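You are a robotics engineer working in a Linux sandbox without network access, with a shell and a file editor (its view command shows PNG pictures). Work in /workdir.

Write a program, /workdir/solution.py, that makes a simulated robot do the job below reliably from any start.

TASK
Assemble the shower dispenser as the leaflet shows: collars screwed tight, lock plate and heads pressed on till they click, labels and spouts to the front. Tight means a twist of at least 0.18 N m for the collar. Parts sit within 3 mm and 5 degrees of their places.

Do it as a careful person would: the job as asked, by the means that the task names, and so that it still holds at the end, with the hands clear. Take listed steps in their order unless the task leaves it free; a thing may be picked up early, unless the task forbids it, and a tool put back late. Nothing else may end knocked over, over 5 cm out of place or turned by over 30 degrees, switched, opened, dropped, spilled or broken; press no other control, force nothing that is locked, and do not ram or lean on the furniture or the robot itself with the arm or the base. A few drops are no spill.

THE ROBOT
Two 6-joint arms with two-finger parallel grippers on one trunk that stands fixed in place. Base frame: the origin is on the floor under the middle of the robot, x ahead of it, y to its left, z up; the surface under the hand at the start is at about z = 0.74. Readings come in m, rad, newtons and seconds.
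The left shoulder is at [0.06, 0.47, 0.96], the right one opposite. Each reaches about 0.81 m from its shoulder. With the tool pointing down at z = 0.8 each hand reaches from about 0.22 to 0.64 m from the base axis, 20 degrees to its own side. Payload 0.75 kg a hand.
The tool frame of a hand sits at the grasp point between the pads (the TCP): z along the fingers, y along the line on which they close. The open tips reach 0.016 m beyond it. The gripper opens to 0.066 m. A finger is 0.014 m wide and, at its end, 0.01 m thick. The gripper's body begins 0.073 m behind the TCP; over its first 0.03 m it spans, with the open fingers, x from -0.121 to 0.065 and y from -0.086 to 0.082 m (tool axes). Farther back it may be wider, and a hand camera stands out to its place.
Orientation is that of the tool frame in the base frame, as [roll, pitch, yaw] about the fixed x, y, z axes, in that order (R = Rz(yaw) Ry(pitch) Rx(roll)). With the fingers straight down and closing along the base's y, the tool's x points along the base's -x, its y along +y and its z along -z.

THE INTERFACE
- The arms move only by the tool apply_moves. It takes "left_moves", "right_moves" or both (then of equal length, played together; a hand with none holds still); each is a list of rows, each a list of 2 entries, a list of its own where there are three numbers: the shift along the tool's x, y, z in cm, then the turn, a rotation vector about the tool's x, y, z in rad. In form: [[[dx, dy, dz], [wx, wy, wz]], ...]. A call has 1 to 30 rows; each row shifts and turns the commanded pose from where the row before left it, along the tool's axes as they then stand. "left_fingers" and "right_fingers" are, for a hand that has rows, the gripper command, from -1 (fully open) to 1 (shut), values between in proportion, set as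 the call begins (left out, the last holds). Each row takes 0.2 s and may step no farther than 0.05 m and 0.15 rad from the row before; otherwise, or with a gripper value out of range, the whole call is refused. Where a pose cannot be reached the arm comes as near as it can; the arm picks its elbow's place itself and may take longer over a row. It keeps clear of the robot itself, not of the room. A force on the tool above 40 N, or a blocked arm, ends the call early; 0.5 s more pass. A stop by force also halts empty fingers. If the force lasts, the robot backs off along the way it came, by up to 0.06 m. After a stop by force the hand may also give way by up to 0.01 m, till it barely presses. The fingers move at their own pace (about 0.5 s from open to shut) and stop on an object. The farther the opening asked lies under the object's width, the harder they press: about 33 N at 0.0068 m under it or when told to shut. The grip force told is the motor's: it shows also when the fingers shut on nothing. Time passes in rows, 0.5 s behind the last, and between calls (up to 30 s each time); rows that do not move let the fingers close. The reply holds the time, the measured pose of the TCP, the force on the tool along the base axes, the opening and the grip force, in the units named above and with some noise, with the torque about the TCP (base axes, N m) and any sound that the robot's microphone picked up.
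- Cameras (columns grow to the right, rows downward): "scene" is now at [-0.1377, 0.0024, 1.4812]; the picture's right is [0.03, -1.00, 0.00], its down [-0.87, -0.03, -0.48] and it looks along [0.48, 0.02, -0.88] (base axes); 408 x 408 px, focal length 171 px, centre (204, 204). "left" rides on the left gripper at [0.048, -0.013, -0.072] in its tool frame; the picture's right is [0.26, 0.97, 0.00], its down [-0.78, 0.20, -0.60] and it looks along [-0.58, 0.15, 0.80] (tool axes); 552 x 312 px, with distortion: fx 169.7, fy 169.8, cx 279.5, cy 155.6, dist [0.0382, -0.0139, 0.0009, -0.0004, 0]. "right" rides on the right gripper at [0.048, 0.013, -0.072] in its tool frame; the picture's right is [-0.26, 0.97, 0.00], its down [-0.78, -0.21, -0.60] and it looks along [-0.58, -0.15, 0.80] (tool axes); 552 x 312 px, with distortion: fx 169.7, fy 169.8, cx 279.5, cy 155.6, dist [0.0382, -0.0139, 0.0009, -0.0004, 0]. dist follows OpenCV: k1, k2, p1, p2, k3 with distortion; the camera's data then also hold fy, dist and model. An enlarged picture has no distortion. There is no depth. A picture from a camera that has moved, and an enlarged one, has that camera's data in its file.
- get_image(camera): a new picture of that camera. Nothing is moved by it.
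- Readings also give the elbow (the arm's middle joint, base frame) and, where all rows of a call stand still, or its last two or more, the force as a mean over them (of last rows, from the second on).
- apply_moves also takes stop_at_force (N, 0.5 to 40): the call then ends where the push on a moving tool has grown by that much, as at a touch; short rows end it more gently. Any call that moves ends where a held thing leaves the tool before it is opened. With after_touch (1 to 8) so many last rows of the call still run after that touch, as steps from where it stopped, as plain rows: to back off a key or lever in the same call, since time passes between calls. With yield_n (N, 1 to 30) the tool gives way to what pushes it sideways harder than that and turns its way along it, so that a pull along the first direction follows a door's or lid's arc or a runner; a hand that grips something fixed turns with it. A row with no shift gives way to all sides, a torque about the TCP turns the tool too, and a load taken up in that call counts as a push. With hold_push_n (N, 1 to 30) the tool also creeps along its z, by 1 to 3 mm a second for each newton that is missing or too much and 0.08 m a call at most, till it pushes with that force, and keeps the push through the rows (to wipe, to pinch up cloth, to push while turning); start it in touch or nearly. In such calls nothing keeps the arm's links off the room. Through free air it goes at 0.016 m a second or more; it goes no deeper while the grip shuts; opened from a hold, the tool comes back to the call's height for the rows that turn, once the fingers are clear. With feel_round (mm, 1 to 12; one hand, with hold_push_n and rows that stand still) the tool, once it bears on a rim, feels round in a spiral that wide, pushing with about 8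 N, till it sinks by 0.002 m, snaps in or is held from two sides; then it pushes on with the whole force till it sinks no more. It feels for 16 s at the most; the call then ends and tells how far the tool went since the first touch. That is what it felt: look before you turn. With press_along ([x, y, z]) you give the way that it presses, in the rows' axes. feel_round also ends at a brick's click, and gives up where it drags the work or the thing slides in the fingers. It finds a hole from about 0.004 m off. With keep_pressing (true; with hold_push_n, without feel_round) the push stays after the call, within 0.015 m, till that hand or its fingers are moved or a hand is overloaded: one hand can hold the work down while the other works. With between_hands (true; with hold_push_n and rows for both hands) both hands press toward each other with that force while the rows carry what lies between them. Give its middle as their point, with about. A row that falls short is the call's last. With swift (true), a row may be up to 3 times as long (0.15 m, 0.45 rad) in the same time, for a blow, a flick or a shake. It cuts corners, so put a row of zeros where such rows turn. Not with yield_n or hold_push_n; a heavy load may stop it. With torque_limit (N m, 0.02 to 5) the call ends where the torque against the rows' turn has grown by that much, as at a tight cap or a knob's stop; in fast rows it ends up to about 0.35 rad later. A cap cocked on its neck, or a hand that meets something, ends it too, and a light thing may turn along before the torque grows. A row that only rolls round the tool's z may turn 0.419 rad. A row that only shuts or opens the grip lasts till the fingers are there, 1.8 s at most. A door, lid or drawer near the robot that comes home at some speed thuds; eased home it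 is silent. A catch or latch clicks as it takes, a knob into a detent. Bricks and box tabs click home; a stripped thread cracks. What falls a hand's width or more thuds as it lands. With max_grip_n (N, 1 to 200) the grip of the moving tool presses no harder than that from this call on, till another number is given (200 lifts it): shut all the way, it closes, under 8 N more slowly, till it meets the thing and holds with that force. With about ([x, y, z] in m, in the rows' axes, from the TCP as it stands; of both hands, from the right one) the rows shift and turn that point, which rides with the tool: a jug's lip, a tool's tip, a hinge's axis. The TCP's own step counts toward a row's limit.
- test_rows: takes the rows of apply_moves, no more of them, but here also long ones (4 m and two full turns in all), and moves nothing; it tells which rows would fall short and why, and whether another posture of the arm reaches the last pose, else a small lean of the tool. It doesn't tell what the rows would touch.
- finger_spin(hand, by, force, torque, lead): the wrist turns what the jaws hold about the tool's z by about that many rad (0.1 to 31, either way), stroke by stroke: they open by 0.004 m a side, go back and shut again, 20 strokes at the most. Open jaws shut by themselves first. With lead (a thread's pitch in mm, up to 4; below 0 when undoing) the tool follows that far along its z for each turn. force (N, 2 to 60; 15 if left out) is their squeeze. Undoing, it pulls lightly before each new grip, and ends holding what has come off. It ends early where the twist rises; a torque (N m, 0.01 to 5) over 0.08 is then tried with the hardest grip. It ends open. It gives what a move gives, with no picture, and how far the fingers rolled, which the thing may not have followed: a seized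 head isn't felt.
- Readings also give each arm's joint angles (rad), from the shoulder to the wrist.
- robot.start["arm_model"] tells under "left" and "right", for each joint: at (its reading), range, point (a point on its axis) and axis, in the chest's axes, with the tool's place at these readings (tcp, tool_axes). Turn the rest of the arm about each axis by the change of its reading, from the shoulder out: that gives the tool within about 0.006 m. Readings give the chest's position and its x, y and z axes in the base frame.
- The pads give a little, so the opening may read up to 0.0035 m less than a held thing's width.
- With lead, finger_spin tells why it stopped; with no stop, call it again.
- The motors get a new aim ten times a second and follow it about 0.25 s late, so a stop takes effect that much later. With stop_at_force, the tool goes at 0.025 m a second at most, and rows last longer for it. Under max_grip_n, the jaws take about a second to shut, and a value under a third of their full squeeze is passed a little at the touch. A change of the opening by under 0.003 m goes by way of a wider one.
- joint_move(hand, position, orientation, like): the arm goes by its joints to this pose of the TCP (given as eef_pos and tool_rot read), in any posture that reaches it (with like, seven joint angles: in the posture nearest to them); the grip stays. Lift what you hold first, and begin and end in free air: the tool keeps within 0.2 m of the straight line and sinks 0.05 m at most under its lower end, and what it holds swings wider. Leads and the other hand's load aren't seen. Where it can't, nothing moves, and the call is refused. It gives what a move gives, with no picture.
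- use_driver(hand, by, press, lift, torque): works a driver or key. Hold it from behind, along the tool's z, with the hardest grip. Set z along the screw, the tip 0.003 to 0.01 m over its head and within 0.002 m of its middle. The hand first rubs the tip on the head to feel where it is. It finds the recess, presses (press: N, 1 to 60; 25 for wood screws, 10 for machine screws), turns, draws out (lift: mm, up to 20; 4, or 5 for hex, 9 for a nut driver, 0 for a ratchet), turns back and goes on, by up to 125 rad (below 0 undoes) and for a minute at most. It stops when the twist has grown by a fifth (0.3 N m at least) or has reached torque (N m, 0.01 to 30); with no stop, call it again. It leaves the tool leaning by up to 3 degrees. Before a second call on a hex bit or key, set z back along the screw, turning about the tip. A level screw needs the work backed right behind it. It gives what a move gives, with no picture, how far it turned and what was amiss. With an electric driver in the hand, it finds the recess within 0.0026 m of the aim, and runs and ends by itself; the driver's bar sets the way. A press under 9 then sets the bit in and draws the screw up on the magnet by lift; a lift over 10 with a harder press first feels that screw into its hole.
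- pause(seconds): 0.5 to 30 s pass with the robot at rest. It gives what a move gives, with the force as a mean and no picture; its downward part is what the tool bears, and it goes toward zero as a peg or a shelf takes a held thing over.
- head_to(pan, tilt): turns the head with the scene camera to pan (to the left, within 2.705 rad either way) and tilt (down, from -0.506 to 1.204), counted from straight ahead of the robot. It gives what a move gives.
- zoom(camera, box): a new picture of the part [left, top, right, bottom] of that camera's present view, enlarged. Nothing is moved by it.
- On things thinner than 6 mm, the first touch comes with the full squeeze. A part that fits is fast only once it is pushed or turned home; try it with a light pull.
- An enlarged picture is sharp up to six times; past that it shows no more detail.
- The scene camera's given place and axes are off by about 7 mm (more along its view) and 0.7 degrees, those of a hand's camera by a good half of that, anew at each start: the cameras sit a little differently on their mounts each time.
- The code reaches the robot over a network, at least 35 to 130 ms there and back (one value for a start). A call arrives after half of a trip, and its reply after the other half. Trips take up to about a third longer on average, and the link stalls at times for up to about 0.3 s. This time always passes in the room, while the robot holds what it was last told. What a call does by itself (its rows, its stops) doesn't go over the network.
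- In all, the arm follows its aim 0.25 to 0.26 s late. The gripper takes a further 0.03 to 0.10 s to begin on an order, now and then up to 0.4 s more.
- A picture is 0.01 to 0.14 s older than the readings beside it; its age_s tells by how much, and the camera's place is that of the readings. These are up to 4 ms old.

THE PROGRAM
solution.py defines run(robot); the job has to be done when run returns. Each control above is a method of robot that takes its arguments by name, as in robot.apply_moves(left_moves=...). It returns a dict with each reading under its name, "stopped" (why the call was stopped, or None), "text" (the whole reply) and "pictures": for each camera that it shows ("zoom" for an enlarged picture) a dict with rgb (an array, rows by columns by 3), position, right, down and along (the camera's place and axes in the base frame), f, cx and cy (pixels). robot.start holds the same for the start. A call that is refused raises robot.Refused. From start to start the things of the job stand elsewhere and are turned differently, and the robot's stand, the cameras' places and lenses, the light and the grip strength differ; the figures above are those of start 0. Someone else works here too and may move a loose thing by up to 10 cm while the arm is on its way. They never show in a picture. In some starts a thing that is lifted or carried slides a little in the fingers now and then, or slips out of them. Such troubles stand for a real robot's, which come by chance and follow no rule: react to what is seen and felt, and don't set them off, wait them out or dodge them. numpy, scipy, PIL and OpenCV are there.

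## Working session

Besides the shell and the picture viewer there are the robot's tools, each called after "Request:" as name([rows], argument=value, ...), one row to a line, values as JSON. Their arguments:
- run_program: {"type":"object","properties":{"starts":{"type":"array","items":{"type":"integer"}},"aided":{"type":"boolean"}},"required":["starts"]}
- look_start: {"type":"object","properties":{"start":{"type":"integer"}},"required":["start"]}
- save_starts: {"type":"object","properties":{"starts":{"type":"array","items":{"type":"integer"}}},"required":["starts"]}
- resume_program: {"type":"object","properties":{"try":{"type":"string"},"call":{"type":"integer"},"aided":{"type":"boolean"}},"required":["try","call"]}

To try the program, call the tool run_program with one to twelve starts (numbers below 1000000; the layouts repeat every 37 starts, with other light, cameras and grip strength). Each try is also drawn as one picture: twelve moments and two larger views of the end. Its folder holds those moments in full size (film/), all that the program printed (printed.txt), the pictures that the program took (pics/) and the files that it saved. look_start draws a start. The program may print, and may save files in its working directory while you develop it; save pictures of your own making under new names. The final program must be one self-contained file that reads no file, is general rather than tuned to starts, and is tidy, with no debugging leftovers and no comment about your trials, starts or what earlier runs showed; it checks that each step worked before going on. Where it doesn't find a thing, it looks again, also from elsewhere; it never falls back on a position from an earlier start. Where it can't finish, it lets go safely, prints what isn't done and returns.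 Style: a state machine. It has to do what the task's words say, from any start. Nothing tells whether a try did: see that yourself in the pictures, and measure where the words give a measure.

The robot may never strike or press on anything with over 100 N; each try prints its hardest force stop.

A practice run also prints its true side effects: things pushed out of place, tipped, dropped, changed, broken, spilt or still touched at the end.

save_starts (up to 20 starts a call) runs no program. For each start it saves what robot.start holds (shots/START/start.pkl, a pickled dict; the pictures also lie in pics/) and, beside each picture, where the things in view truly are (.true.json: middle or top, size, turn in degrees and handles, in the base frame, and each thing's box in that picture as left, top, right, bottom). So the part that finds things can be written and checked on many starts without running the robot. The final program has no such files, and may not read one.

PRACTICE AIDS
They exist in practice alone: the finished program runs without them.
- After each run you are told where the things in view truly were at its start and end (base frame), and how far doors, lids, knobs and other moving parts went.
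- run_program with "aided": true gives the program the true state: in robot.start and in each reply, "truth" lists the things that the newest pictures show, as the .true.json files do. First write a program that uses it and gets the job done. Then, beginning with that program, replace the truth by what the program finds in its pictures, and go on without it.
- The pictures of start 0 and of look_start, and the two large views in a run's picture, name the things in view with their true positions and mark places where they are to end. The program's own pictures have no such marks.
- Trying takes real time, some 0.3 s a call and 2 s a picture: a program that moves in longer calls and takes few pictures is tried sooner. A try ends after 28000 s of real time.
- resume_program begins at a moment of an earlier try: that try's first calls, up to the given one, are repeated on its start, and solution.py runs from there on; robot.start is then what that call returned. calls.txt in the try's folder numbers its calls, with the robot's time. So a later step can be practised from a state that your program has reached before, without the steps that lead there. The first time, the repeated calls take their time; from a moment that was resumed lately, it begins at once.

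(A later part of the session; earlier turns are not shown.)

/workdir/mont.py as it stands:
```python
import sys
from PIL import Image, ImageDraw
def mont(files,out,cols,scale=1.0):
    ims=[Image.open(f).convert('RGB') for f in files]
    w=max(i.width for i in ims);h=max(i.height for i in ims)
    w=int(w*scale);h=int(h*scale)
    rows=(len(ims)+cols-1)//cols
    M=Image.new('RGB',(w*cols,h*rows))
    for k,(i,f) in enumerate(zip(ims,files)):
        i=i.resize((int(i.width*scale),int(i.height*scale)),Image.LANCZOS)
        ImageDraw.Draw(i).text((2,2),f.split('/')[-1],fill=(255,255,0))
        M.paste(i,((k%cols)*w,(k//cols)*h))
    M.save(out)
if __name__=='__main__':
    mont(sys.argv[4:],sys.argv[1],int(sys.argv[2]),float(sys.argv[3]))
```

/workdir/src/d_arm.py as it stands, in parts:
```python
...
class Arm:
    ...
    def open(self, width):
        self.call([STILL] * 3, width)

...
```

Request:
run_program(starts=[2035,2036,2042,2049,2055,2061,2062,2063,2066,2068,2069,2071])

```text
start 2035: the program ran to its end; ended at 1229 s after 1007 calls; force stops 0; side effects: none; picture: runs/043_start2035/film.png
truly, at the start (base frame, m): shampoo bottle middle [0.586, 0.184, 0.765], turned -156.0 degrees; pump middle [0.465, 0.29, 0.816], turned -90.0 degrees; conditioner bottle middle [0.334, 0.373, 0.803], turned 80.0 degrees; pump middle [0.465, 0.23, 0.816], turned -90.0 degrees; body wash bottle middle [0.249, 0.365, 0.803], turned 38.0 degrees; pump middle [0.465, 0.17, 0.816], turned -90.0 degrees; collar middle [0.29, -0.205, 0.758], turned -90.0 degrees; pump head middle [0.478, -0.24, 0.758], turned 104.0 degrees; collar middle [0.29, -0.265, 0.758], turned -90.0 degrees; pump head middle [0.441, -0.285, 0.772], turned -90.0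 degrees; collar middle [0.29, -0.325, 0.758], turned -90.0 degrees; pump head middle [0.441, -0.345, 0.772], turned -90.0 degrees; lock plate middle [0.46, -0.04, 0.766], turned -90.0 degrees; dispenser bracket middle [0.295, -0.01, 0.806], turned -90.0 degrees; dispenser parts board middle [0.365, -0.01, 0.792], turned -90.0 degrees; leaflet middle [0.708, 0.022, 0.873], turned -98.0 degrees
truly, at the end (base frame, m): shampoo bottle middle [0.298, 0.051, 0.811], turned -90.0 degrees; pump middle [0.298, -0.077, 0.836], turned -59.0 degrees; conditioner bottle middle [0.298, -0.013, 0.811], turned -90.0 degrees; pump middle [0.297, 0.051, 0.836], turned -29.0 degrees; body wash bottle middle [0.298, -0.077, 0.811], turned -90.0 degrees; pump middle [0.298, -0.013, 0.836], turned -15.0 degrees; collar middle [0.298, -0.077, 0.862], turned 126.0 degrees; pump head middle [0.284, 0.052, 0.896], turned -92.0 degrees; collar middle [0.298, -0.013, 0.862], turned 155.0 degrees; pump head middle [0.284, -0.077, 0.896], turned -91.0 degrees; collar middle [0.298, 0.051, 0.862], turned -100.0 degrees; pump head middle [0.285, -0.013, 0.896], turned -91.0 degrees; lock plate middle [0.298, -0.013, 0.854], turned 90.0 degrees; yellow cloth middle [0.369, 0.515, 0.746]
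The dispenser is assembled.

start 2036: the program ran to its end; ended at 1032 s after 826 calls; force stops 0; side effects: none; picture: runs/043_start2036/film.png
truly, at the start (base frame, m): shampoo bottle middle [0.329, 0.112, 0.803], turned 126.0 degrees; pump middle [0.515, 0.24, 0.816], turned -90.0 degrees; conditioner bottle middle [0.44, 0.076, 0.803], turned 80.0 degrees; pump middle [0.515, 0.18, 0.816], turned -90.0 degrees; body wash bottle middle [0.267, 0.232, 0.803], turned 12.0 degrees; pump middle [0.515, 0.12, 0.816], turned -90.0 degrees; collar middle [0.34, -0.255, 0.758], turned -90.0 degrees; pump head middle [0.491, -0.275, 0.772], turned -90.0 degrees; collar middle [0.327, -0.317, 0.758], turned 38.0 degrees; pump head middle [0.491, -0.335, 0.772], turned -90.0 degrees; collar middle [0.34, -0.375, 0.758], turned -90.0 degrees; pump head middle [0.491, -0.395, 0.772], turned -90.0 degrees; lock plate middle [0.51, -0.09, 0.766], turned -90.0 degrees; dispenser bracket middle [0.345, -0.06, 0.806], turned -90.0 degrees; dispenser parts board middle [0.415, -0.06, 0.792], turned -90.0 degrees
truly, at the end (base frame, m): shampoo bottle middle [0.347, 0.005, 0.811], turned -90.0 degrees; pump middle [0.346, -0.123, 0.836], turned -31.0 degrees; conditioner bottle middle [0.346, -0.059, 0.811], turned -90.0 degrees; body wash bottle middle [0.346, -0.123, 0.811], turned -90.0 degrees; pump middle [0.346, -0.059, 0.836], turned -78.0 degrees; collar middle [0.346, -0.059, 0.862], turned 172.0 degrees; pump head middle [0.333, 0.005, 0.896], turned -89.0 degrees; collar middle [0.346, -0.123, 0.862], turned 74.0 degrees; pump head middle [0.333, -0.123, 0.896], turned -91.0 degrees; collar middle [0.347, 0.005, 0.862], turned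 80.0 degrees; pump head middle [0.333, -0.06, 0.896], turned -89.0 degrees; lock plate middle [0.346, -0.059, 0.854], turned 90.0 degrees; yellow cloth middle [0.419, 0.465, 0.746]
The dispenser is assembled.

start 2042: the program ran to its end; ended at 1430 s after 1080 calls; force stops 0; side effects: none; picture: runs/043_start2042/film.png
truly, at the start (base frame, m): shampoo bottle middle [0.443, 0.345, 0.803], turned 104.0 degrees; pump middle [0.565, 0.29, 0.816], turned -90.0 degrees; conditioner bottle middle [0.475, 0.189, 0.803], turned 130.0 degrees; pump middle [0.565, 0.23, 0.816], turned -90.0 degrees; body wash bottle middle [0.376, 0.166, 0.803], turned 43.0 degrees; pump middle [0.565, 0.17, 0.816], turned -90.0 degrees; collar middle [0.39, -0.205, 0.758], turned -90.0 degrees; pump head middle [0.541, -0.225, 0.772], turned -90.0 degrees; collar middle [0.371, -0.258, 0.758], turned 151.0 degrees; pump head middle [0.555, -0.273, 0.761], turned 77.0 degrees; collar middle [0.39, -0.325, 0.758], turned -90.0 degrees; pump head middle [0.541, -0.345, 0.772], turned -90.0 degrees; lock plate middle [0.56, -0.04, 0.766], turned -90.0 degrees; dispenser bracket middle [0.395, -0.01, 0.806], turned -90.0 degrees; dispenser parts board middle [0.465, -0.01, 0.792], turned -90.0 degrees
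truly, at the end (base frame, m): shampoo bottle middle [0.397, 0.055, 0.811], turned -91.0 degrees; pump middle [0.397, -0.01, 0.836], turned -26.0 degrees; conditioner bottle middle [0.397, -0.009, 0.811], turned -90.0 degrees; body wash bottle middle [0.398, -0.073, 0.811], turned -90.0 degrees; pump middle [0.397, -0.073, 0.836], turned -165.0 degrees; collar middle [0.397, 0.055, 0.862], turned 48.0 degrees; pump head middle [0.383, -0.01, 0.896], turned -90.0 degrees; collar middle [0.398, -0.073, 0.862], turned -5.0 degrees; pump head middle [0.384, 0.055, 0.896], turned -91.0 degrees; collar middle [0.397, -0.009, 0.862], turned -98.0 degrees; pump head middle [0.383, -0.073, 0.896], turned -90.0 degrees; lock plate middle [0.397, -0.009, 0.854], turned -90.0 degrees
Trouble: the head did not come into the fingers.
The dispenser is assembled.

start 2049: the program ran to its end; ended at 1455 s after 1091 calls; force stops 0; side effects: none; picture: runs/043_start2049/film.png
truly, at the start (base frame, m): shampoo bottle middle [0.525, 0.389, 0.803], turned 111.0 degrees; pump middle [0.615, 0.39, 0.816], turned -90.0 degrees; conditioner bottle middle [0.551, 0.268, 0.803], turned -147.0 degrees; pump middle [0.615, 0.33, 0.816], turned -90.0 degrees; body wash bottle middle [0.368, 0.465, 0.803], turned 118.0 degrees; pump middle [0.615, 0.27, 0.816], turned -90.0 degrees; collar middle [0.44, -0.105, 0.758], turned -90.0 degrees; pump head middle [0.591, -0.125, 0.772], turned -90.0 degrees; collar middle [0.44, -0.165, 0.758], turned -90.0 degrees; pump head middle [0.591, -0.185, 0.772], turned -90.0 degrees; collar middle [0.44, -0.225, 0.758], turned -90.0 degrees; pump head middle [0.591, -0.245, 0.772], turned -90.0 degrees; lock plate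 middle [0.61, 0.06, 0.766], turned -90.0 degrees; dispenser bracket middle [0.445, 0.09, 0.806], turned -90.0 degrees; dispenser parts board middle [0.515, 0.09, 0.792], turned -90.0 degrees
truly, at the end (base frame, m): shampoo bottle middle [0.447, 0.153, 0.811], turned -90.0 degrees; conditioner bottle middle [0.447, 0.088, 0.811], turned -90.0 degrees; pump middle [0.446, 0.024, 0.836], turned 149.0 degrees; body wash bottle middle [0.446, 0.025, 0.811], turned -90.0 degrees; collar middle [0.447, 0.088, 0.862], turned 7.0 degrees; pump head middle [0.433, 0.024, 0.896], turned -90.0 degrees; collar middle [0.446, 0.025, 0.862], turned -115.0 degrees; pump head middle [0.432, 0.088, 0.896], turned -90.0 degrees; pump head middle [0.434, 0.153, 0.896], turned -91.0 degrees; lock plate middle [0.447, 0.088, 0.854], turned -90.0 degrees
The dispenser is assembled.

start 2055: the program ran to its end; ended at 1325 s after 1051 calls; force stops 0; side effects: none; picture: runs/043_start2055/film.png
truly, at the start (base frame, m): shampoo bottle middle [0.347, 0.404, 0.803], turned -23.0 degrees; pump middle [0.565, 0.39, 0.816], turned -90.0 degrees; conditioner bottle middle [0.465, 0.386, 0.803], turned 126.0 degrees; pump middle [0.565, 0.33, 0.816], turned -90.0 degrees; body wash bottle middle [0.554, 0.464, 0.803], turned 101.0 degrees; collar middle [0.39, -0.105, 0.758], turned -90.0 degrees; pump head middle [0.541, -0.125, 0.772], turned -90.0 degrees; collar middle [0.39, -0.165, 0.758], turned -90.0 degrees; pump head middle [0.541, -0.185, 0.772], turned -90.0 degrees; collar middle [0.383, -0.218, 0.758], turned -74.0 degrees; pump head middle [0.541, -0.245, 0.772], turned -90.0 degrees; lock plate middle [0.56, 0.06, 0.766], turned -90.0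 degrees; dispenser bracket middle [0.395, 0.09, 0.806], turned -90.0 degrees; dispenser parts board middle [0.465, 0.09, 0.792], turned -90.0 degrees; yellow cloth middle [0.469, 0.615, 0.746]
truly, at the end (base frame, m): shampoo bottle middle [0.397, 0.153, 0.811], turned -90.0 degrees; conditioner bottle middle [0.396, 0.089, 0.811], turned -90.0 degrees; body wash bottle middle [0.396, 0.025, 0.811], turned -90.0 degrees; collar middle [0.397, 0.153, 0.862], turned -175.0 degrees; pump head middle [0.382, 0.089, 0.896], turned -90.0 degrees; collar middle [0.396, 0.025, 0.862], turned -175.0 degrees; pump head middle [0.382, 0.025, 0.896], turned -90.0 degrees; collar middle [0.396, 0.089, 0.862], turned -5.0 degrees; pump head middle [0.382, 0.153, 0.896], turned -90.0 degrees; lock plate middle [0.396, 0.089, 0.854], turned -90.0 degrees
The dispenser is assembled.

start 2061: the program ran to its end; ended at 1796 s after 1701 calls; force stops 0; side effects: none; picture: runs/043_start2061/film.png
truly, at the start (base frame, m): shampoo bottle middle [0.484, 0.023, 0.803], turned 18.0 degrees; pump middle [0.565, 0.24, 0.816], turned -90.0 degrees; conditioner bottle middle [0.524, 0.311, 0.803], turned 176.0 degrees; body wash bottle middle [0.423, 0.252, 0.803], turned 71.0 degrees; collar middle [0.39, -0.255, 0.758], turned -90.0 degrees; pump head middle [0.541, -0.275, 0.772], turned -90.0 degrees; collar middle [0.379, -0.312, 0.758], turned 163.0 degrees; pump head middle [0.541, -0.335, 0.772], turned -90.0 degrees; collar middle [0.39, -0.375, 0.758], turned -90.0 degrees; lock plate middle [0.56, -0.09, 0.766], turned -90.0 degrees; dispenser bracket middle [0.395, -0.06, 0.806], turned -90.0 degrees; yellow cloth middle [0.469, 0.465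, 0.746]; dispenser parts board middle [0.465, -0.06, 0.792], turned -90.0 degrees
truly, at the end (base frame, m): shampoo bottle middle [0.399, 0.004, 0.811], turned -90.0 degrees; pump middle [0.4, -0.124, 0.836], turned -164.0 degrees; conditioner bottle middle [0.399, -0.06, 0.811], turned -90.0 degrees; pump middle [0.4, 0.004, 0.836], turned -178.0 degrees; body wash bottle middle [0.4, -0.124, 0.811], turned -90.0 degrees; pump middle [0.398, -0.061, 0.836], turned -134.0 degrees; collar middle [0.399, 0.004, 0.862], turned 7.0 degrees; pump head middle [0.386, 0.004, 0.896], turned -90.0 degrees; collar middle [0.4, -0.124, 0.862], turned -129.0 degrees; pump head middle [0.385, -0.061, 0.896], turned -89.0 degrees; collar middle [0.399, -0.06, 0.862], turned -40.0 degrees; pump head middle [0.386, -0.124, 0.896], turned -90.0 degrees; lock plate middle [0.399, -0.06, 0.854], turned -90.0 degrees
Trouble: the plate does not go into its place.
Trouble: the plate does not go into its place.
Trouble: the plate does not go into its place.
Trouble: the plate does not go into its place.
The dispenser is assembled.

start 2062: the program ran to its end; ended at 670 s after 598 calls; force stops 6, the hardest at 48 N; side effects: shower bottle is still touched; shower collar is still touched; picture: runs/043_start2062/film.png
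truly, at the start (base frame, m): shampoo bottle middle [0.263, 0.06, 0.803], turned -88.0 degrees; pump middle [0.515, 0.34, 0.816], turned -90.0 degrees; conditioner bottle middle [0.266, 0.302, 0.803], turned -54.0 degrees; pump middle [0.515, 0.28, 0.816], turned -90.0 degrees; body wash bottle middle [0.295, 0.414, 0.803], turned -10.0 degrees; pump middle [0.515, 0.22, 0.816], turned -90.0 degrees; collar middle [0.34, -0.155, 0.758], turned -90.0 degrees; pump head middle [0.531, -0.17, 0.758], turned 143.0 degrees; collar middle [0.34, -0.215, 0.758], turned -90.0 degrees; pump head middle [0.491, -0.235, 0.772], turned -90.0 degrees; collar middle [0.34, -0.275, 0.758], turned -90.0 degrees; pump head middle [0.491, -0.295, 0.772], turned -90.0 degrees; lock plate middle [0.51, 0.01, 0.766], turned -90.0 degrees; dispenser bracket middle [0.345, 0.04, 0.806], turned -90.0 degrees; dispenser parts board middle [0.415, 0.04, 0.792], turned -90.0 degrees
truly, at the end (base frame, m): shampoo bottle middle [0.346, 0.104, 0.811], turned -90.0 degrees; pump middle [0.346, 0.104, 0.836], turned 155.0 degrees; conditioner bottle middle [0.292, 0.288, 0.803], turned 39.0 degrees; pump middle [0.292, 0.289, 0.828], turned 45.0 degrees; body wash bottle middle [0.345, -0.025, 0.811], turned -90.0 degrees; collar middle [0.34, -0.155, 0.758], turned -90.0 degrees; pump head middle [0.531, -0.17, 0.758], turned 143.0 degrees; collar middle [0.345, -0.025, 0.862], turned 36.0 degrees; pump head middle [0.491, -0.235, 0.772], turned -90.0 degrees; collar middle [0.292, 0.288, 0.861], turned -36.0 degrees; pump head middle [0.491, -0.295, 0.772], turned -90.0 degrees; lock plate middle [0.51, 0.01, 0.766], turned -90.0 degrees; dispenser bracket middle [0.345, 0.04, 0.806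], turned -90.0 degrees; dispenser parts board middle [0.415, 0.04, 0.792], turned -90.0 degrees; yellow cloth middle [0.419, 0.565, 0.746]
Trouble: the collar has not stayed in its place.
Trouble: something is in the way of the collar.
Trouble: something is in the way of the collar.
Trouble: the left arm was stopped on its way.
Trouble: the left arm was stopped on its way.
Trouble: the left arm was stopped on its way.
Trouble: the left arm was stopped on its way.
Trouble: the left arm was stopped on its way.
Trouble: the left arm was stopped on its way.
Not done: collar on the green bottle, collar on the blue bottle, lock plate, head on the pump in the green bottle, head on the pump in the blue bottle, head on the pump in the orange bottle.

start 2063: the program ran to its end; ended at 1203 s after 959 calls; force stops 0; side effects: none; picture: runs/043_start2063/film.png
truly, at the start (base frame, m): shampoo bottle middle [0.617, 0.236, 0.791], turned -89.0 degrees; pump middle [0.515, 0.34, 0.816], turned -90.0 degrees; conditioner bottle middle [0.539, 0.409, 0.803], turned -74.0 degrees; pump middle [0.515, 0.28, 0.816], turned -90.0 degrees; body wash bottle middle [0.428, 0.325, 0.803], turned -113.0 degrees; pump middle [0.515, 0.22, 0.816], turned -90.0 degrees; collar middle [0.34, -0.155, 0.758], turned -90.0 degrees; pump head middle [0.491, -0.175, 0.772], turned -90.0 degrees; collar middle [0.34, -0.215, 0.758], turned -90.0 degrees; pump head middle [0.491, -0.235, 0.772], turned -90.0 degrees; collar middle [0.326, -0.294, 0.758], turned 175.0 degrees; pump head middle [0.491, -0.295, 0.772], turned -90.0 degrees; lock plate middle [0.51, 0.01, 0.766], turned -90.0 degrees; dispenser bracket middle [0.345, 0.04, 0.806], turned -90.0 degrees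; dispenser parts board middle [0.415, 0.04, 0.792], turned -90.0 degrees
truly, at the end (base frame, m): shampoo bottle middle [0.347, 0.104, 0.811], turned -92.0 degrees; pump middle [0.346, -0.025, 0.836], turned -29.0 degrees; conditioner bottle middle [0.347, 0.039, 0.811], turned -90.0 degrees; pump middle [0.347, 0.103, 0.836], turned -92.0 degrees; body wash bottle middle [0.346, -0.025, 0.811], turned -90.0 degrees; pump middle [0.346, 0.039, 0.836], turned -73.0 degrees; collar middle [0.347, 0.039, 0.862], turned 39.0 degrees; pump head middle [0.333, 0.039, 0.896], turned -90.0 degrees; collar middle [0.346, -0.025, 0.862], turned 35.0 degrees; pump head middle [0.334, -0.209, 0.76], turned -118.0 degrees; collar middle [0.347, 0.104, 0.862], turned 120.0 degrees; pump head middle [0.332, -0.025, 0.896], turned -90.0 degrees; lock plate middle [0.347, 0.04, 0.854], turned -90.0 degrees; yellow cloth middle [0.419, 0.565, 0.746]
Trouble: the head is not to be made out in the fingers.
Trouble: the head is not to be made out in the fingers.
Not done: head on the pump in the green bottle.

start 2066: the program ran to its end; ended at 2450 s after 1784 calls; force stops 12, the hardest at 46 N; side effects: none; picture: runs/043_start2066/film.png
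truly, at the start (base frame, m): shampoo bottle middle [0.354, 0.237, 0.803], turned -160.0 degrees; pump middle [0.415, 0.29, 0.816], turned -90.0 degrees; conditioner bottle middle [0.369, 0.369, 0.803], turned 11.0 degrees; pump middle [0.415, 0.23, 0.816], turned -90.0 degrees; body wash bottle middle [0.249, 0.361, 0.803], turned 153.0 degrees; pump middle [0.415, 0.17, 0.816], turned -90.0 degrees; collar middle [0.24, -0.205, 0.758], turned -90.0 degrees; pump head middle [0.391, -0.225, 0.772], turned -90.0 degrees; collar middle [0.24, -0.265, 0.758], turned -90.0 degrees; pump head middle [0.373, -0.283, 0.76], turned -45.0 degrees; collar middle [0.24, -0.325, 0.758], turned -90.0 degrees; pump head middle [0.391, -0.345, 0.772], turned -90.0 degrees; lock plate middle [0.41, -0.04, 0.766], turned -90.0 degrees; dispenser bracket middle [0.245, -0.01, 0.806], turned -90.0 degrees; dispenser parts board middle [0.315, -0.01, 0.792], turned -90.0 degrees; leaflet middle [0.648, 0.102, 0.873], turned -102.0 degrees
truly, at the end (base frame, m): shampoo bottle middle [0.246, 0.055, 0.811], turned -91.0 degrees; pump middle [0.387, 0.293, 0.851], turned -95.0 degrees; conditioner bottle middle [0.246, -0.009, 0.811], turned -90.0 degrees; body wash bottle middle [0.245, -0.073, 0.811], turned -90.0 degrees; collar middle [0.246, 0.055, 0.862], turned -27.0 degrees; pump head middle [0.231, -0.073, 0.897], turned -90.0 degrees; collar middle [0.245, -0.073, 0.862], turned -7.0 degrees; collar middle [0.246, -0.009, 0.862], turned -128.0 degrees; pump head middle [0.232, -0.009, 0.896], turned -90.0 degrees; lock plate middle [0.246, -0.009, 0.854], turned -90.0 degrees; yellow cloth middle [0.319, 0.515, 0.746]
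Trouble: something is in the way of the pump.
Trouble: something is in the way of the pump.
Trouble: something is in the way of the pump.
Trouble: something is in the way of the pump.
Trouble: something is in the way of the pump.
Trouble: the pump is not to be made out in the fingers.
Trouble: something is in the way of the pump.
Trouble: the pump is not to be made out in the fingers.
Trouble: the fingers have met something beside the head.
Trouble: the head has not stayed in its place.
Trouble: the head has not stayed in its place.
Not done: head on the pump in the green bottle.

start 2068: the program ran to its end; ended at 1812 s after 1319 calls; force stops 1, the hardest at 40 N; side effects: none; picture: runs/043_start2068/film.png
truly, at the start (base frame, m): shampoo bottle middle [0.266, 0.236, 0.803], turned -64.0 degrees; pump middle [0.415, 0.34, 0.816], turned -90.0 degrees; conditioner bottle middle [0.341, 0.139, 0.803], turned 106.0 degrees; pump middle [0.415, 0.28, 0.816], turned -90.0 degrees; body wash bottle middle [0.33, 0.34, 0.803], turned -73.0 degrees; pump middle [0.415, 0.22, 0.816], turned -90.0 degrees; collar middle [0.24, -0.155, 0.758], turned -90.0 degrees; pump head middle [0.435, -0.16, 0.758], turned 94.0 degrees; collar middle [0.24, -0.215, 0.758], turned -90.0 degrees; pump head middle [0.391, -0.235, 0.772], turned -90.0 degrees; collar middle [0.223, -0.273, 0.758], turned 3.0 degrees; pump head middle [0.391, -0.295, 0.772], turned -90.0 degrees; lock plate middle [0.41, 0.01, 0.766], turned -90.0 degrees; dispenser parts board middle [0.315, 0.04, 0.792], turned -90.0 degrees; dispenser bracket middle [0.245, 0.04, 0.806], turned -90.0 degrees; leaflet middle [0.622, 0.082, 0.873], turned -82.0 degrees
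truly, at the end (base frame, m): shampoo bottle middle [0.247, 0.104, 0.811], turned -90.0 degrees; pump middle [0.247, 0.038, 0.836], turned 166.0 degrees; conditioner bottle middle [0.247, 0.039, 0.811], turned -90.0 degrees; pump middle [0.246, -0.023, 0.836], turned 163.0 degrees; body wash bottle middle [0.246, -0.024, 0.811], turned -90.0 degrees; pump middle [0.247, 0.104, 0.836], turned 32.0 degrees; collar middle [0.247, 0.104, 0.862], turned -40.0 degrees; pump head middle [0.232, -0.023, 0.896], turned -91.0 degrees; collar middle [0.247, 0.039, 0.862], turned -128.0 degrees; pump head middle [0.233, 0.038, 0.896], turned -90.0 degrees; collar middle [0.246, -0.024, 0.862], turned -39.0 degrees; pump head middle [0.233, 0.104, 0.896], turned -90.0 degrees; lock plate middle [0.246, 0.04, 0.854], turned 90.0 degrees; yellow cloth middle [0.319, 0.565, 0.746]
Trouble: the head has shifted too far in the fingers.
Trouble: the part has slipped in the left hand.
The dispenser is assembled.

start 2069: the program ran to its end; ended at 1232 s after 969 calls; force stops 0; side effects: none; picture: runs/043_start2069/film.png
truly, at the start (base frame, m): shampoo bottle middle [0.293, 0.243, 0.803], turned -176.0 degrees; pump middle [0.465, 0.34, 0.816], turned -90.0 degrees; conditioner bottle middle [0.405, 0.303, 0.803], turned 154.0 degrees; pump middle [0.465, 0.28, 0.816], turned -90.0 degrees; body wash bottle middle [0.367, 0.224, 0.803], turned -91.0 degrees; pump middle [0.465, 0.22, 0.816], turned -90.0 degrees; collar middle [0.275, -0.166, 0.758], turned -88.0 degrees; pump head middle [0.441, -0.175, 0.772], turned -90.0 degrees; collar middle [0.29, -0.215, 0.758], turned -90.0 degrees; pump head middle [0.467, -0.231, 0.76], turned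 -124.0 degrees; collar middle [0.28, -0.292, 0.758], turned 34.0 degrees; pump head middle [0.441, -0.295, 0.772], turned -90.0 degrees; lock plate middle [0.46, 0.01, 0.766], turned -90.0 degrees; dispenser bracket middle [0.295, 0.04, 0.806], turned -90.0 degrees; dispenser parts board middle [0.365, 0.04, 0.792], turned -90.0 degrees; leaflet middle [0.687, 0.087, 0.873], turned -97.0 degrees
truly, at the end (base frame, m): shampoo bottle middle [0.296, 0.104, 0.811], turned -90.0 degrees; conditioner bottle middle [0.296, 0.04, 0.811], turned -90.0 degrees; pump middle [0.295, -0.023, 0.836], turned -58.0 degrees; body wash bottle middle [0.295, -0.023, 0.811], turned -90.0 degrees; collar middle [0.295, -0.023, 0.862], turned -36.0 degrees; pump head middle [0.282, 0.041, 0.896], turned -90.0 degrees; collar middle [0.296, 0.04, 0.862], turned 140.0 degrees; pump head middle [0.282, 0.104, 0.896], turned -90.0 degrees; pump head middle [0.281, -0.023, 0.896], turned -90.0 degrees; lock plate middle [0.296, 0.04, 0.854], turned 90.0 degrees; yellow cloth middle [0.369, 0.565, 0.746]
The dispenser is assembled.

start 2071: the program ran to its end; ended at 1245 s after 1038 calls; force stops 0; side effects: none; picture: runs/043_start2071/film.png
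truly, at the start (base frame, m): shampoo bottle middle [0.301, 0.34, 0.803], turned 33.0 degrees; pump middle [0.515, 0.34, 0.816], turned -90.0 degrees; conditioner bottle middle [0.431, 0.245, 0.803], turned -127.0 degrees; pump middle [0.515, 0.28, 0.816], turned -90.0 degrees; body wash bottle middle [0.411, 0.334, 0.803], turned 84.0 degrees; pump middle [0.515, 0.22, 0.816], turned -90.0 degrees; collar middle [0.34, -0.155, 0.758], turned -90.0 degrees; pump head middle [0.491, -0.175, 0.772], turned -90.0 degrees; collar middle [0.355, -0.224, 0.758], turned 0.0 degrees; pump head middle [0.501, -0.247, 0.761], turned 86.0 degrees; collar middle [0.34, -0.275, 0.758], turned -90.0 degrees; pump head middle [0.491, -0.295, 0.772], turned -90.0 degrees; lock plate middle [0.51, 0.01, 0.766], turned -90.0 degrees; dispenser bracket middle [0.345, 0.04, 0.806], turned -90.0 degrees; dispenser parts board middle [0.415, 0.04, 0.792], turned -90.0 degrees
truly, at the end (base frame, m): shampoo bottle middle [0.347, 0.103, 0.811], turned -90.0 degrees; pump middle [0.346, 0.103, 0.836], turned -104.0 degrees; conditioner bottle middle [0.347, 0.04, 0.811], turned -90.0 degrees; pump middle [0.347, 0.04, 0.836], turned -15.0 degrees; body wash bottle middle [0.346, -0.025, 0.811], turned -90.0 degrees; pump middle [0.346, -0.025, 0.836], turned -45.0 degrees; collar middle [0.347, 0.103, 0.862], turned 6.0 degrees; pump head middle [0.333, 0.04, 0.896], turned -90.0 degrees; collar middle [0.346, -0.025, 0.862], turned -35.0 degrees; pump head middle [0.333, 0.103, 0.896], turned -90.0 degrees; collar middle [0.347, 0.04, 0.862], turned -13.0 degrees; pump head middle [0.332, -0.025, 0.896], turned -90.0 degrees; lock plate middle [0.346, 0.039, 0.854], turned -90.0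 degrees; yellow cloth middle [0.419, 0.565, 0.746]
The dispenser is assembled.
```

View /workdir/runs/043_start2062/film.png

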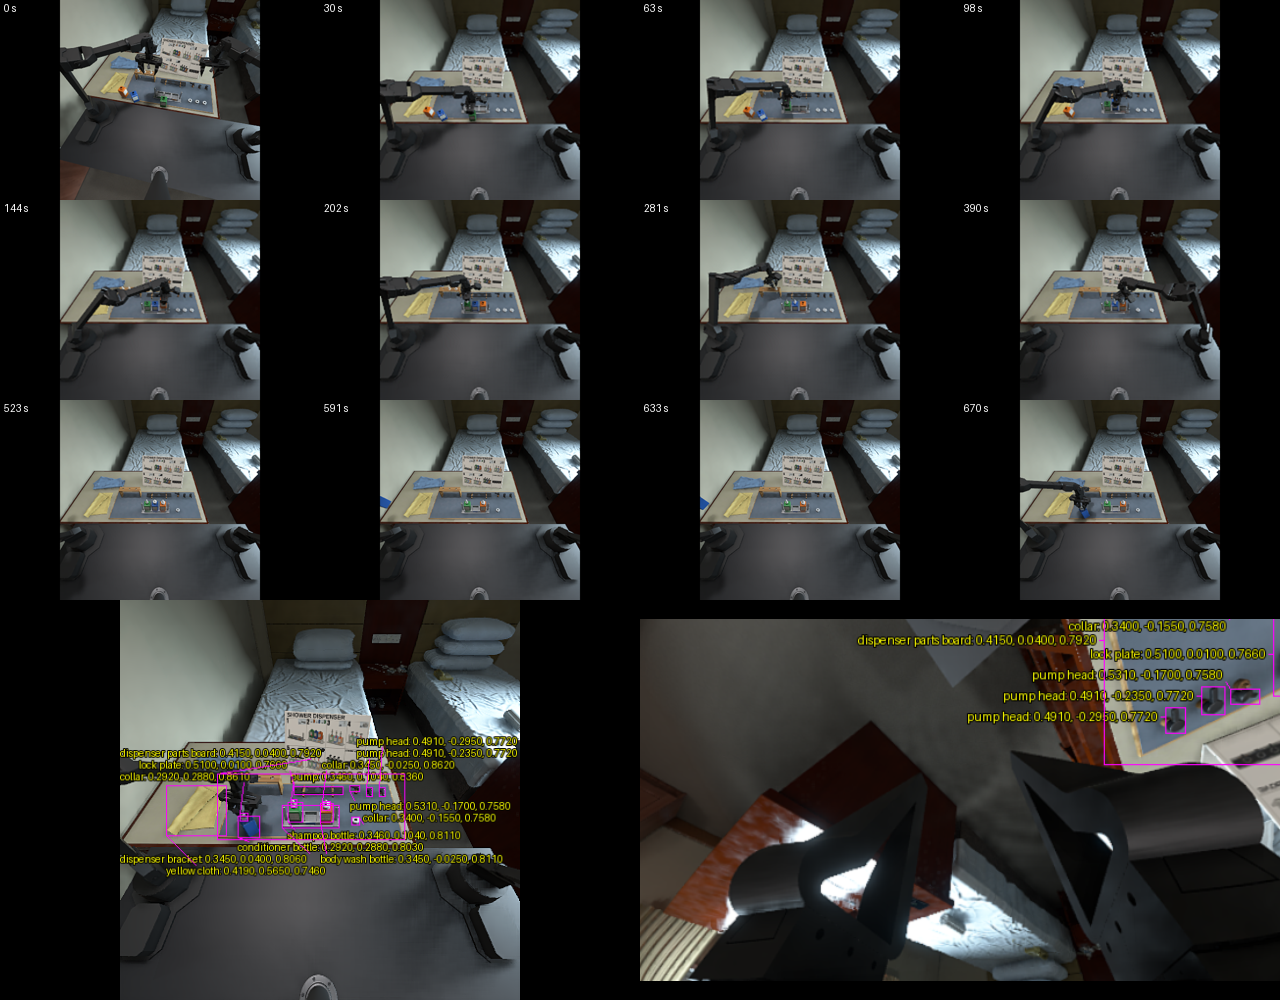

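```bash
cd /workdir && cat > zs.py <<'EOF'
# zs.py run from to [cols] [kind]: montage of the zoom pictures of a try
import sys,os,json
from PIL import Image, ImageDraw
run,a,b=sys.argv[1],int(sys.argv[2]),int(sys.argv[3]); step=int(sys.argv[4]) if len(sys.argv)>4 else 1
out=sys.argv[5] if len(sys.argv)>5 else 'v/a.png'
P=f'runs/{run}/pics/'
names=sorted((f for f in os.listdir(P) if f.endswith('.png')),key=lambda n:int(n.split('_')[0]))
sel=[];last=''
for n in names:
    k=int(n.split('_')[0])
    if 'zoom' not in n: last=n[-9:-4]
    if a<=k<=b and 'zoom' in n and last!='scene': sel.append((n,last[-1]))
sel=sel[::step]; W,H,C=276,156,5
M=Image.new('RGB',(W*C,H*(-(-len(sel)//C))))
for k,(n,s) in enumerate(sel):
    im=Image.open(P+n).convert('RGB').resize((W,H),Image.LANCZOS); ImageDraw.Draw(im).text((2,2),n[:-9]+(' R' if 'right' in ''.join(x for x in names if x.startswith('%03d_'%(int(n.split('_')[0])-1))) else ' L'),fill=(255,255,0)); M.paste(im,(k%C*W,k//C*H))
M.save(out); print(len(sel),names[-1])
EOF
python zs.py 043_start2062 395 700 1 v/b.png; python zs.py 043_start2063 880 1100 1 v/c.png;  python zs.py 043_start2066 150 620 2 v/d.png
```

```text
18 640_zoom.png
27 1012_zoom.png
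28 1849_zoom.png
```

View /workdir/v/b.png

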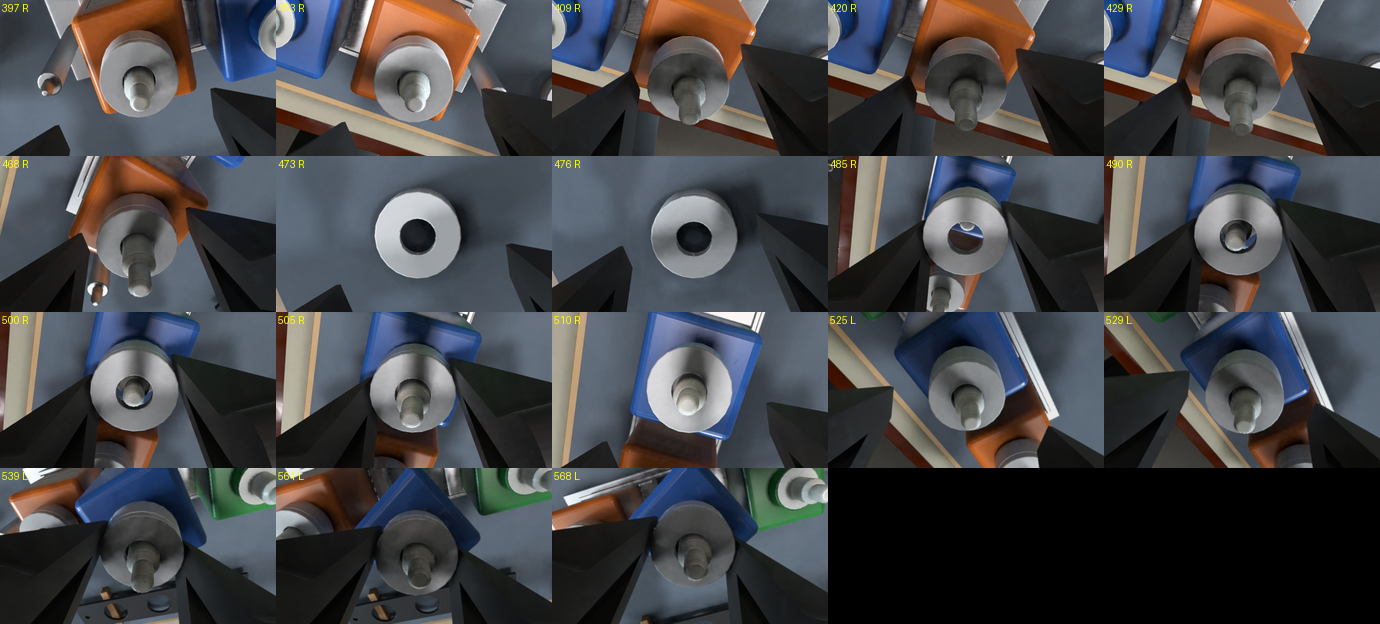

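View /workdir/v/c.png

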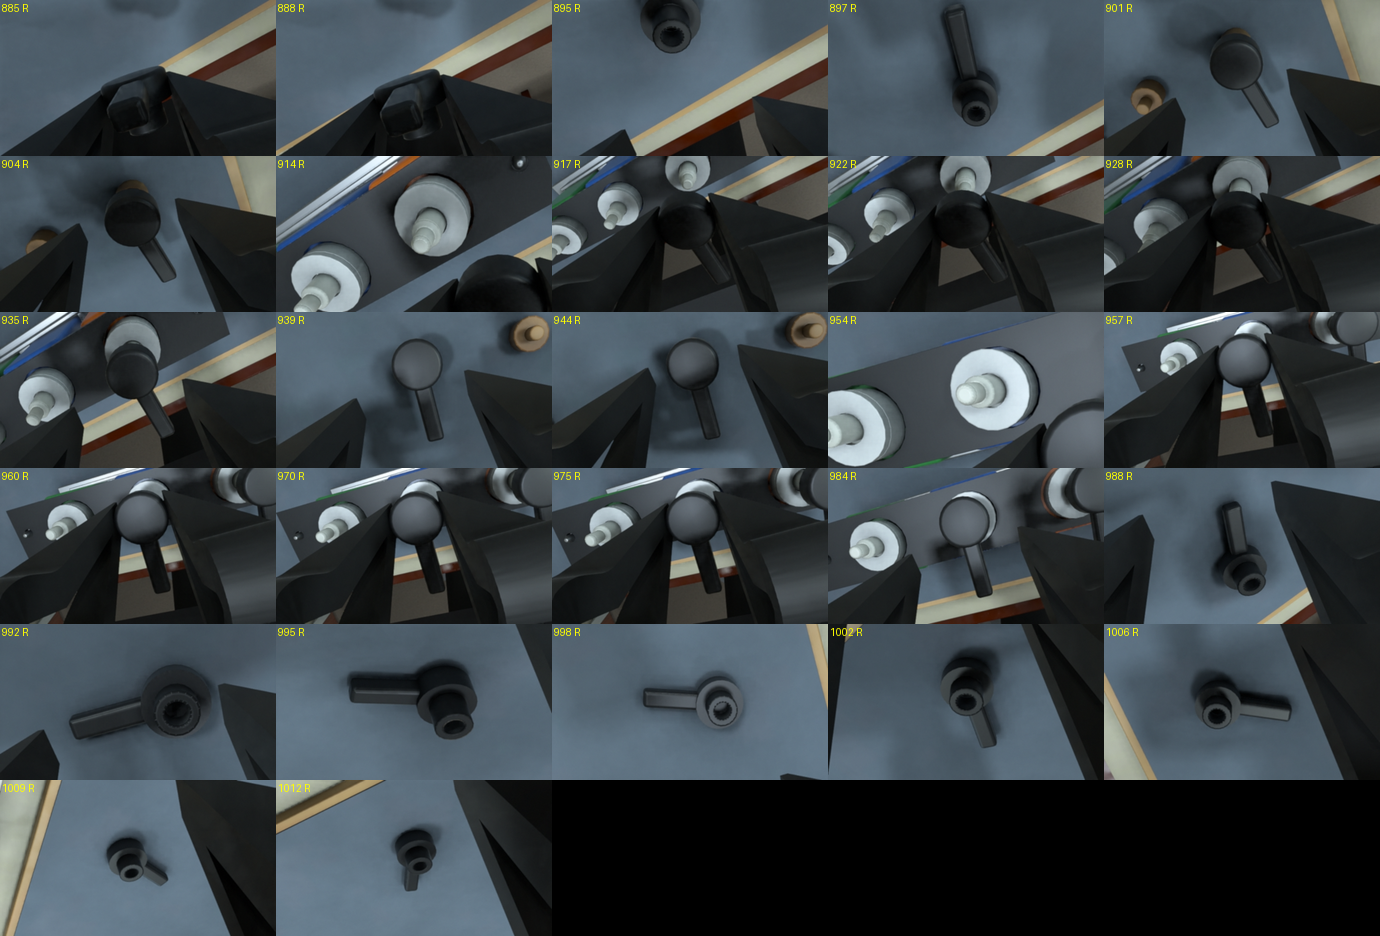

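View /workdir/v/d.png

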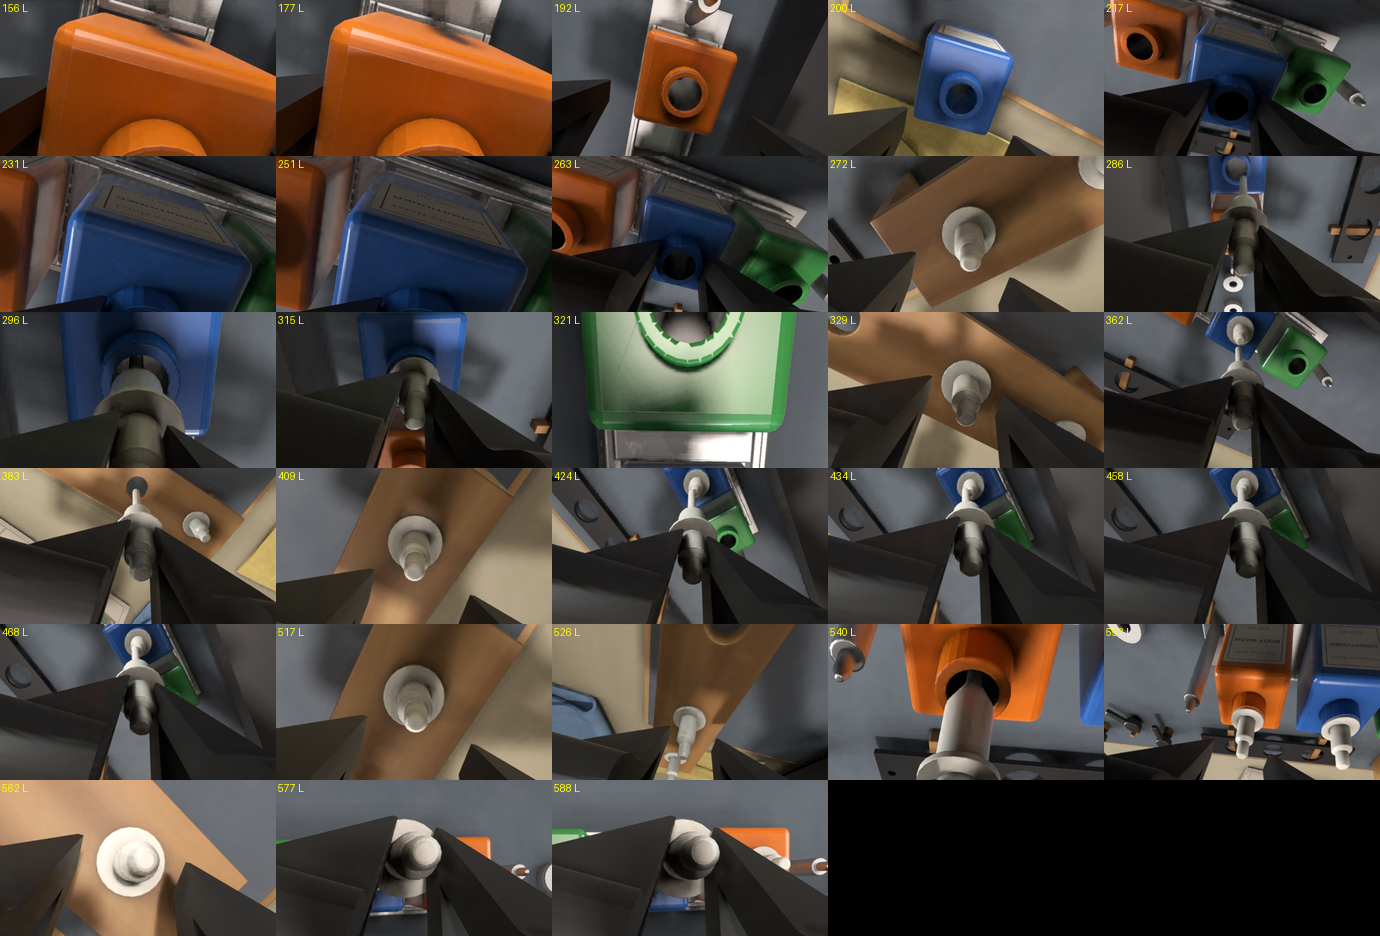

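```bash
cd /workdir && P=runs/043_start2066/pics; ls $P | grep png | sort -n | awk -F_ '$1>=320 && $1<=800 && $2 !~ /zoom/ {printf "%s ", $0}'; python zs.py 043_start2066 590 900 1 v/d.png; python mont.py v/a.png 3 0.8 $P/361_left.png $P/423_left.png $P/433_left.png $P/467_left.png $P/576_left.png $P/587_left.png; ls runs/043_start2066/film; python mont.py v/e.png 3 1.0 runs/043_start2066/film/0[4-9]*.png
```

```text
320_left.png 325_left.png 328_left.png 337_left.png 351_scene.png 361_left.png 365_left.png 373_scene.png 382_left.png 404_left.png 408_left.png 412_left.png 423_left.png 427_left.png 433_left.png 440_left.png 447_scene.png 457_left.png 461_left.png 467_left.png 481_scene.png 490_left.png 516_left.png 521_left.png 525_left.png 534_left.png 539_left.png 547_left.png 551_left.png 557_left.png 561_left.png 572_left.png 576_left.png 582_left.png 587_left.png 595_scene.png 606_left.png 613_scene.png 622_left.png 626_left.png 648_left.png 653_left.png 657_left.png 665_left.png 671_left.png 680_scene.png 690_left.png 696_scene.png 705_left.png 723_left.png 727_scene.png 737_right.png 739_right.png 741_right.png 746_right.png 750_right.png 758_right.png 762_right.png 772_right.png 777_right.png 781_right.png 786_right.png 790_right.png 800_right.png 33 1849_zoom.png
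00_0s.png
01_95s.png
02_236s.png
03_545s.png
04_750s.png
05_1138s.png
06_1590s.png
07_1815s.png
08_1983s.png
09_2249s.png
10_2412s.png
11_2450s.png
```

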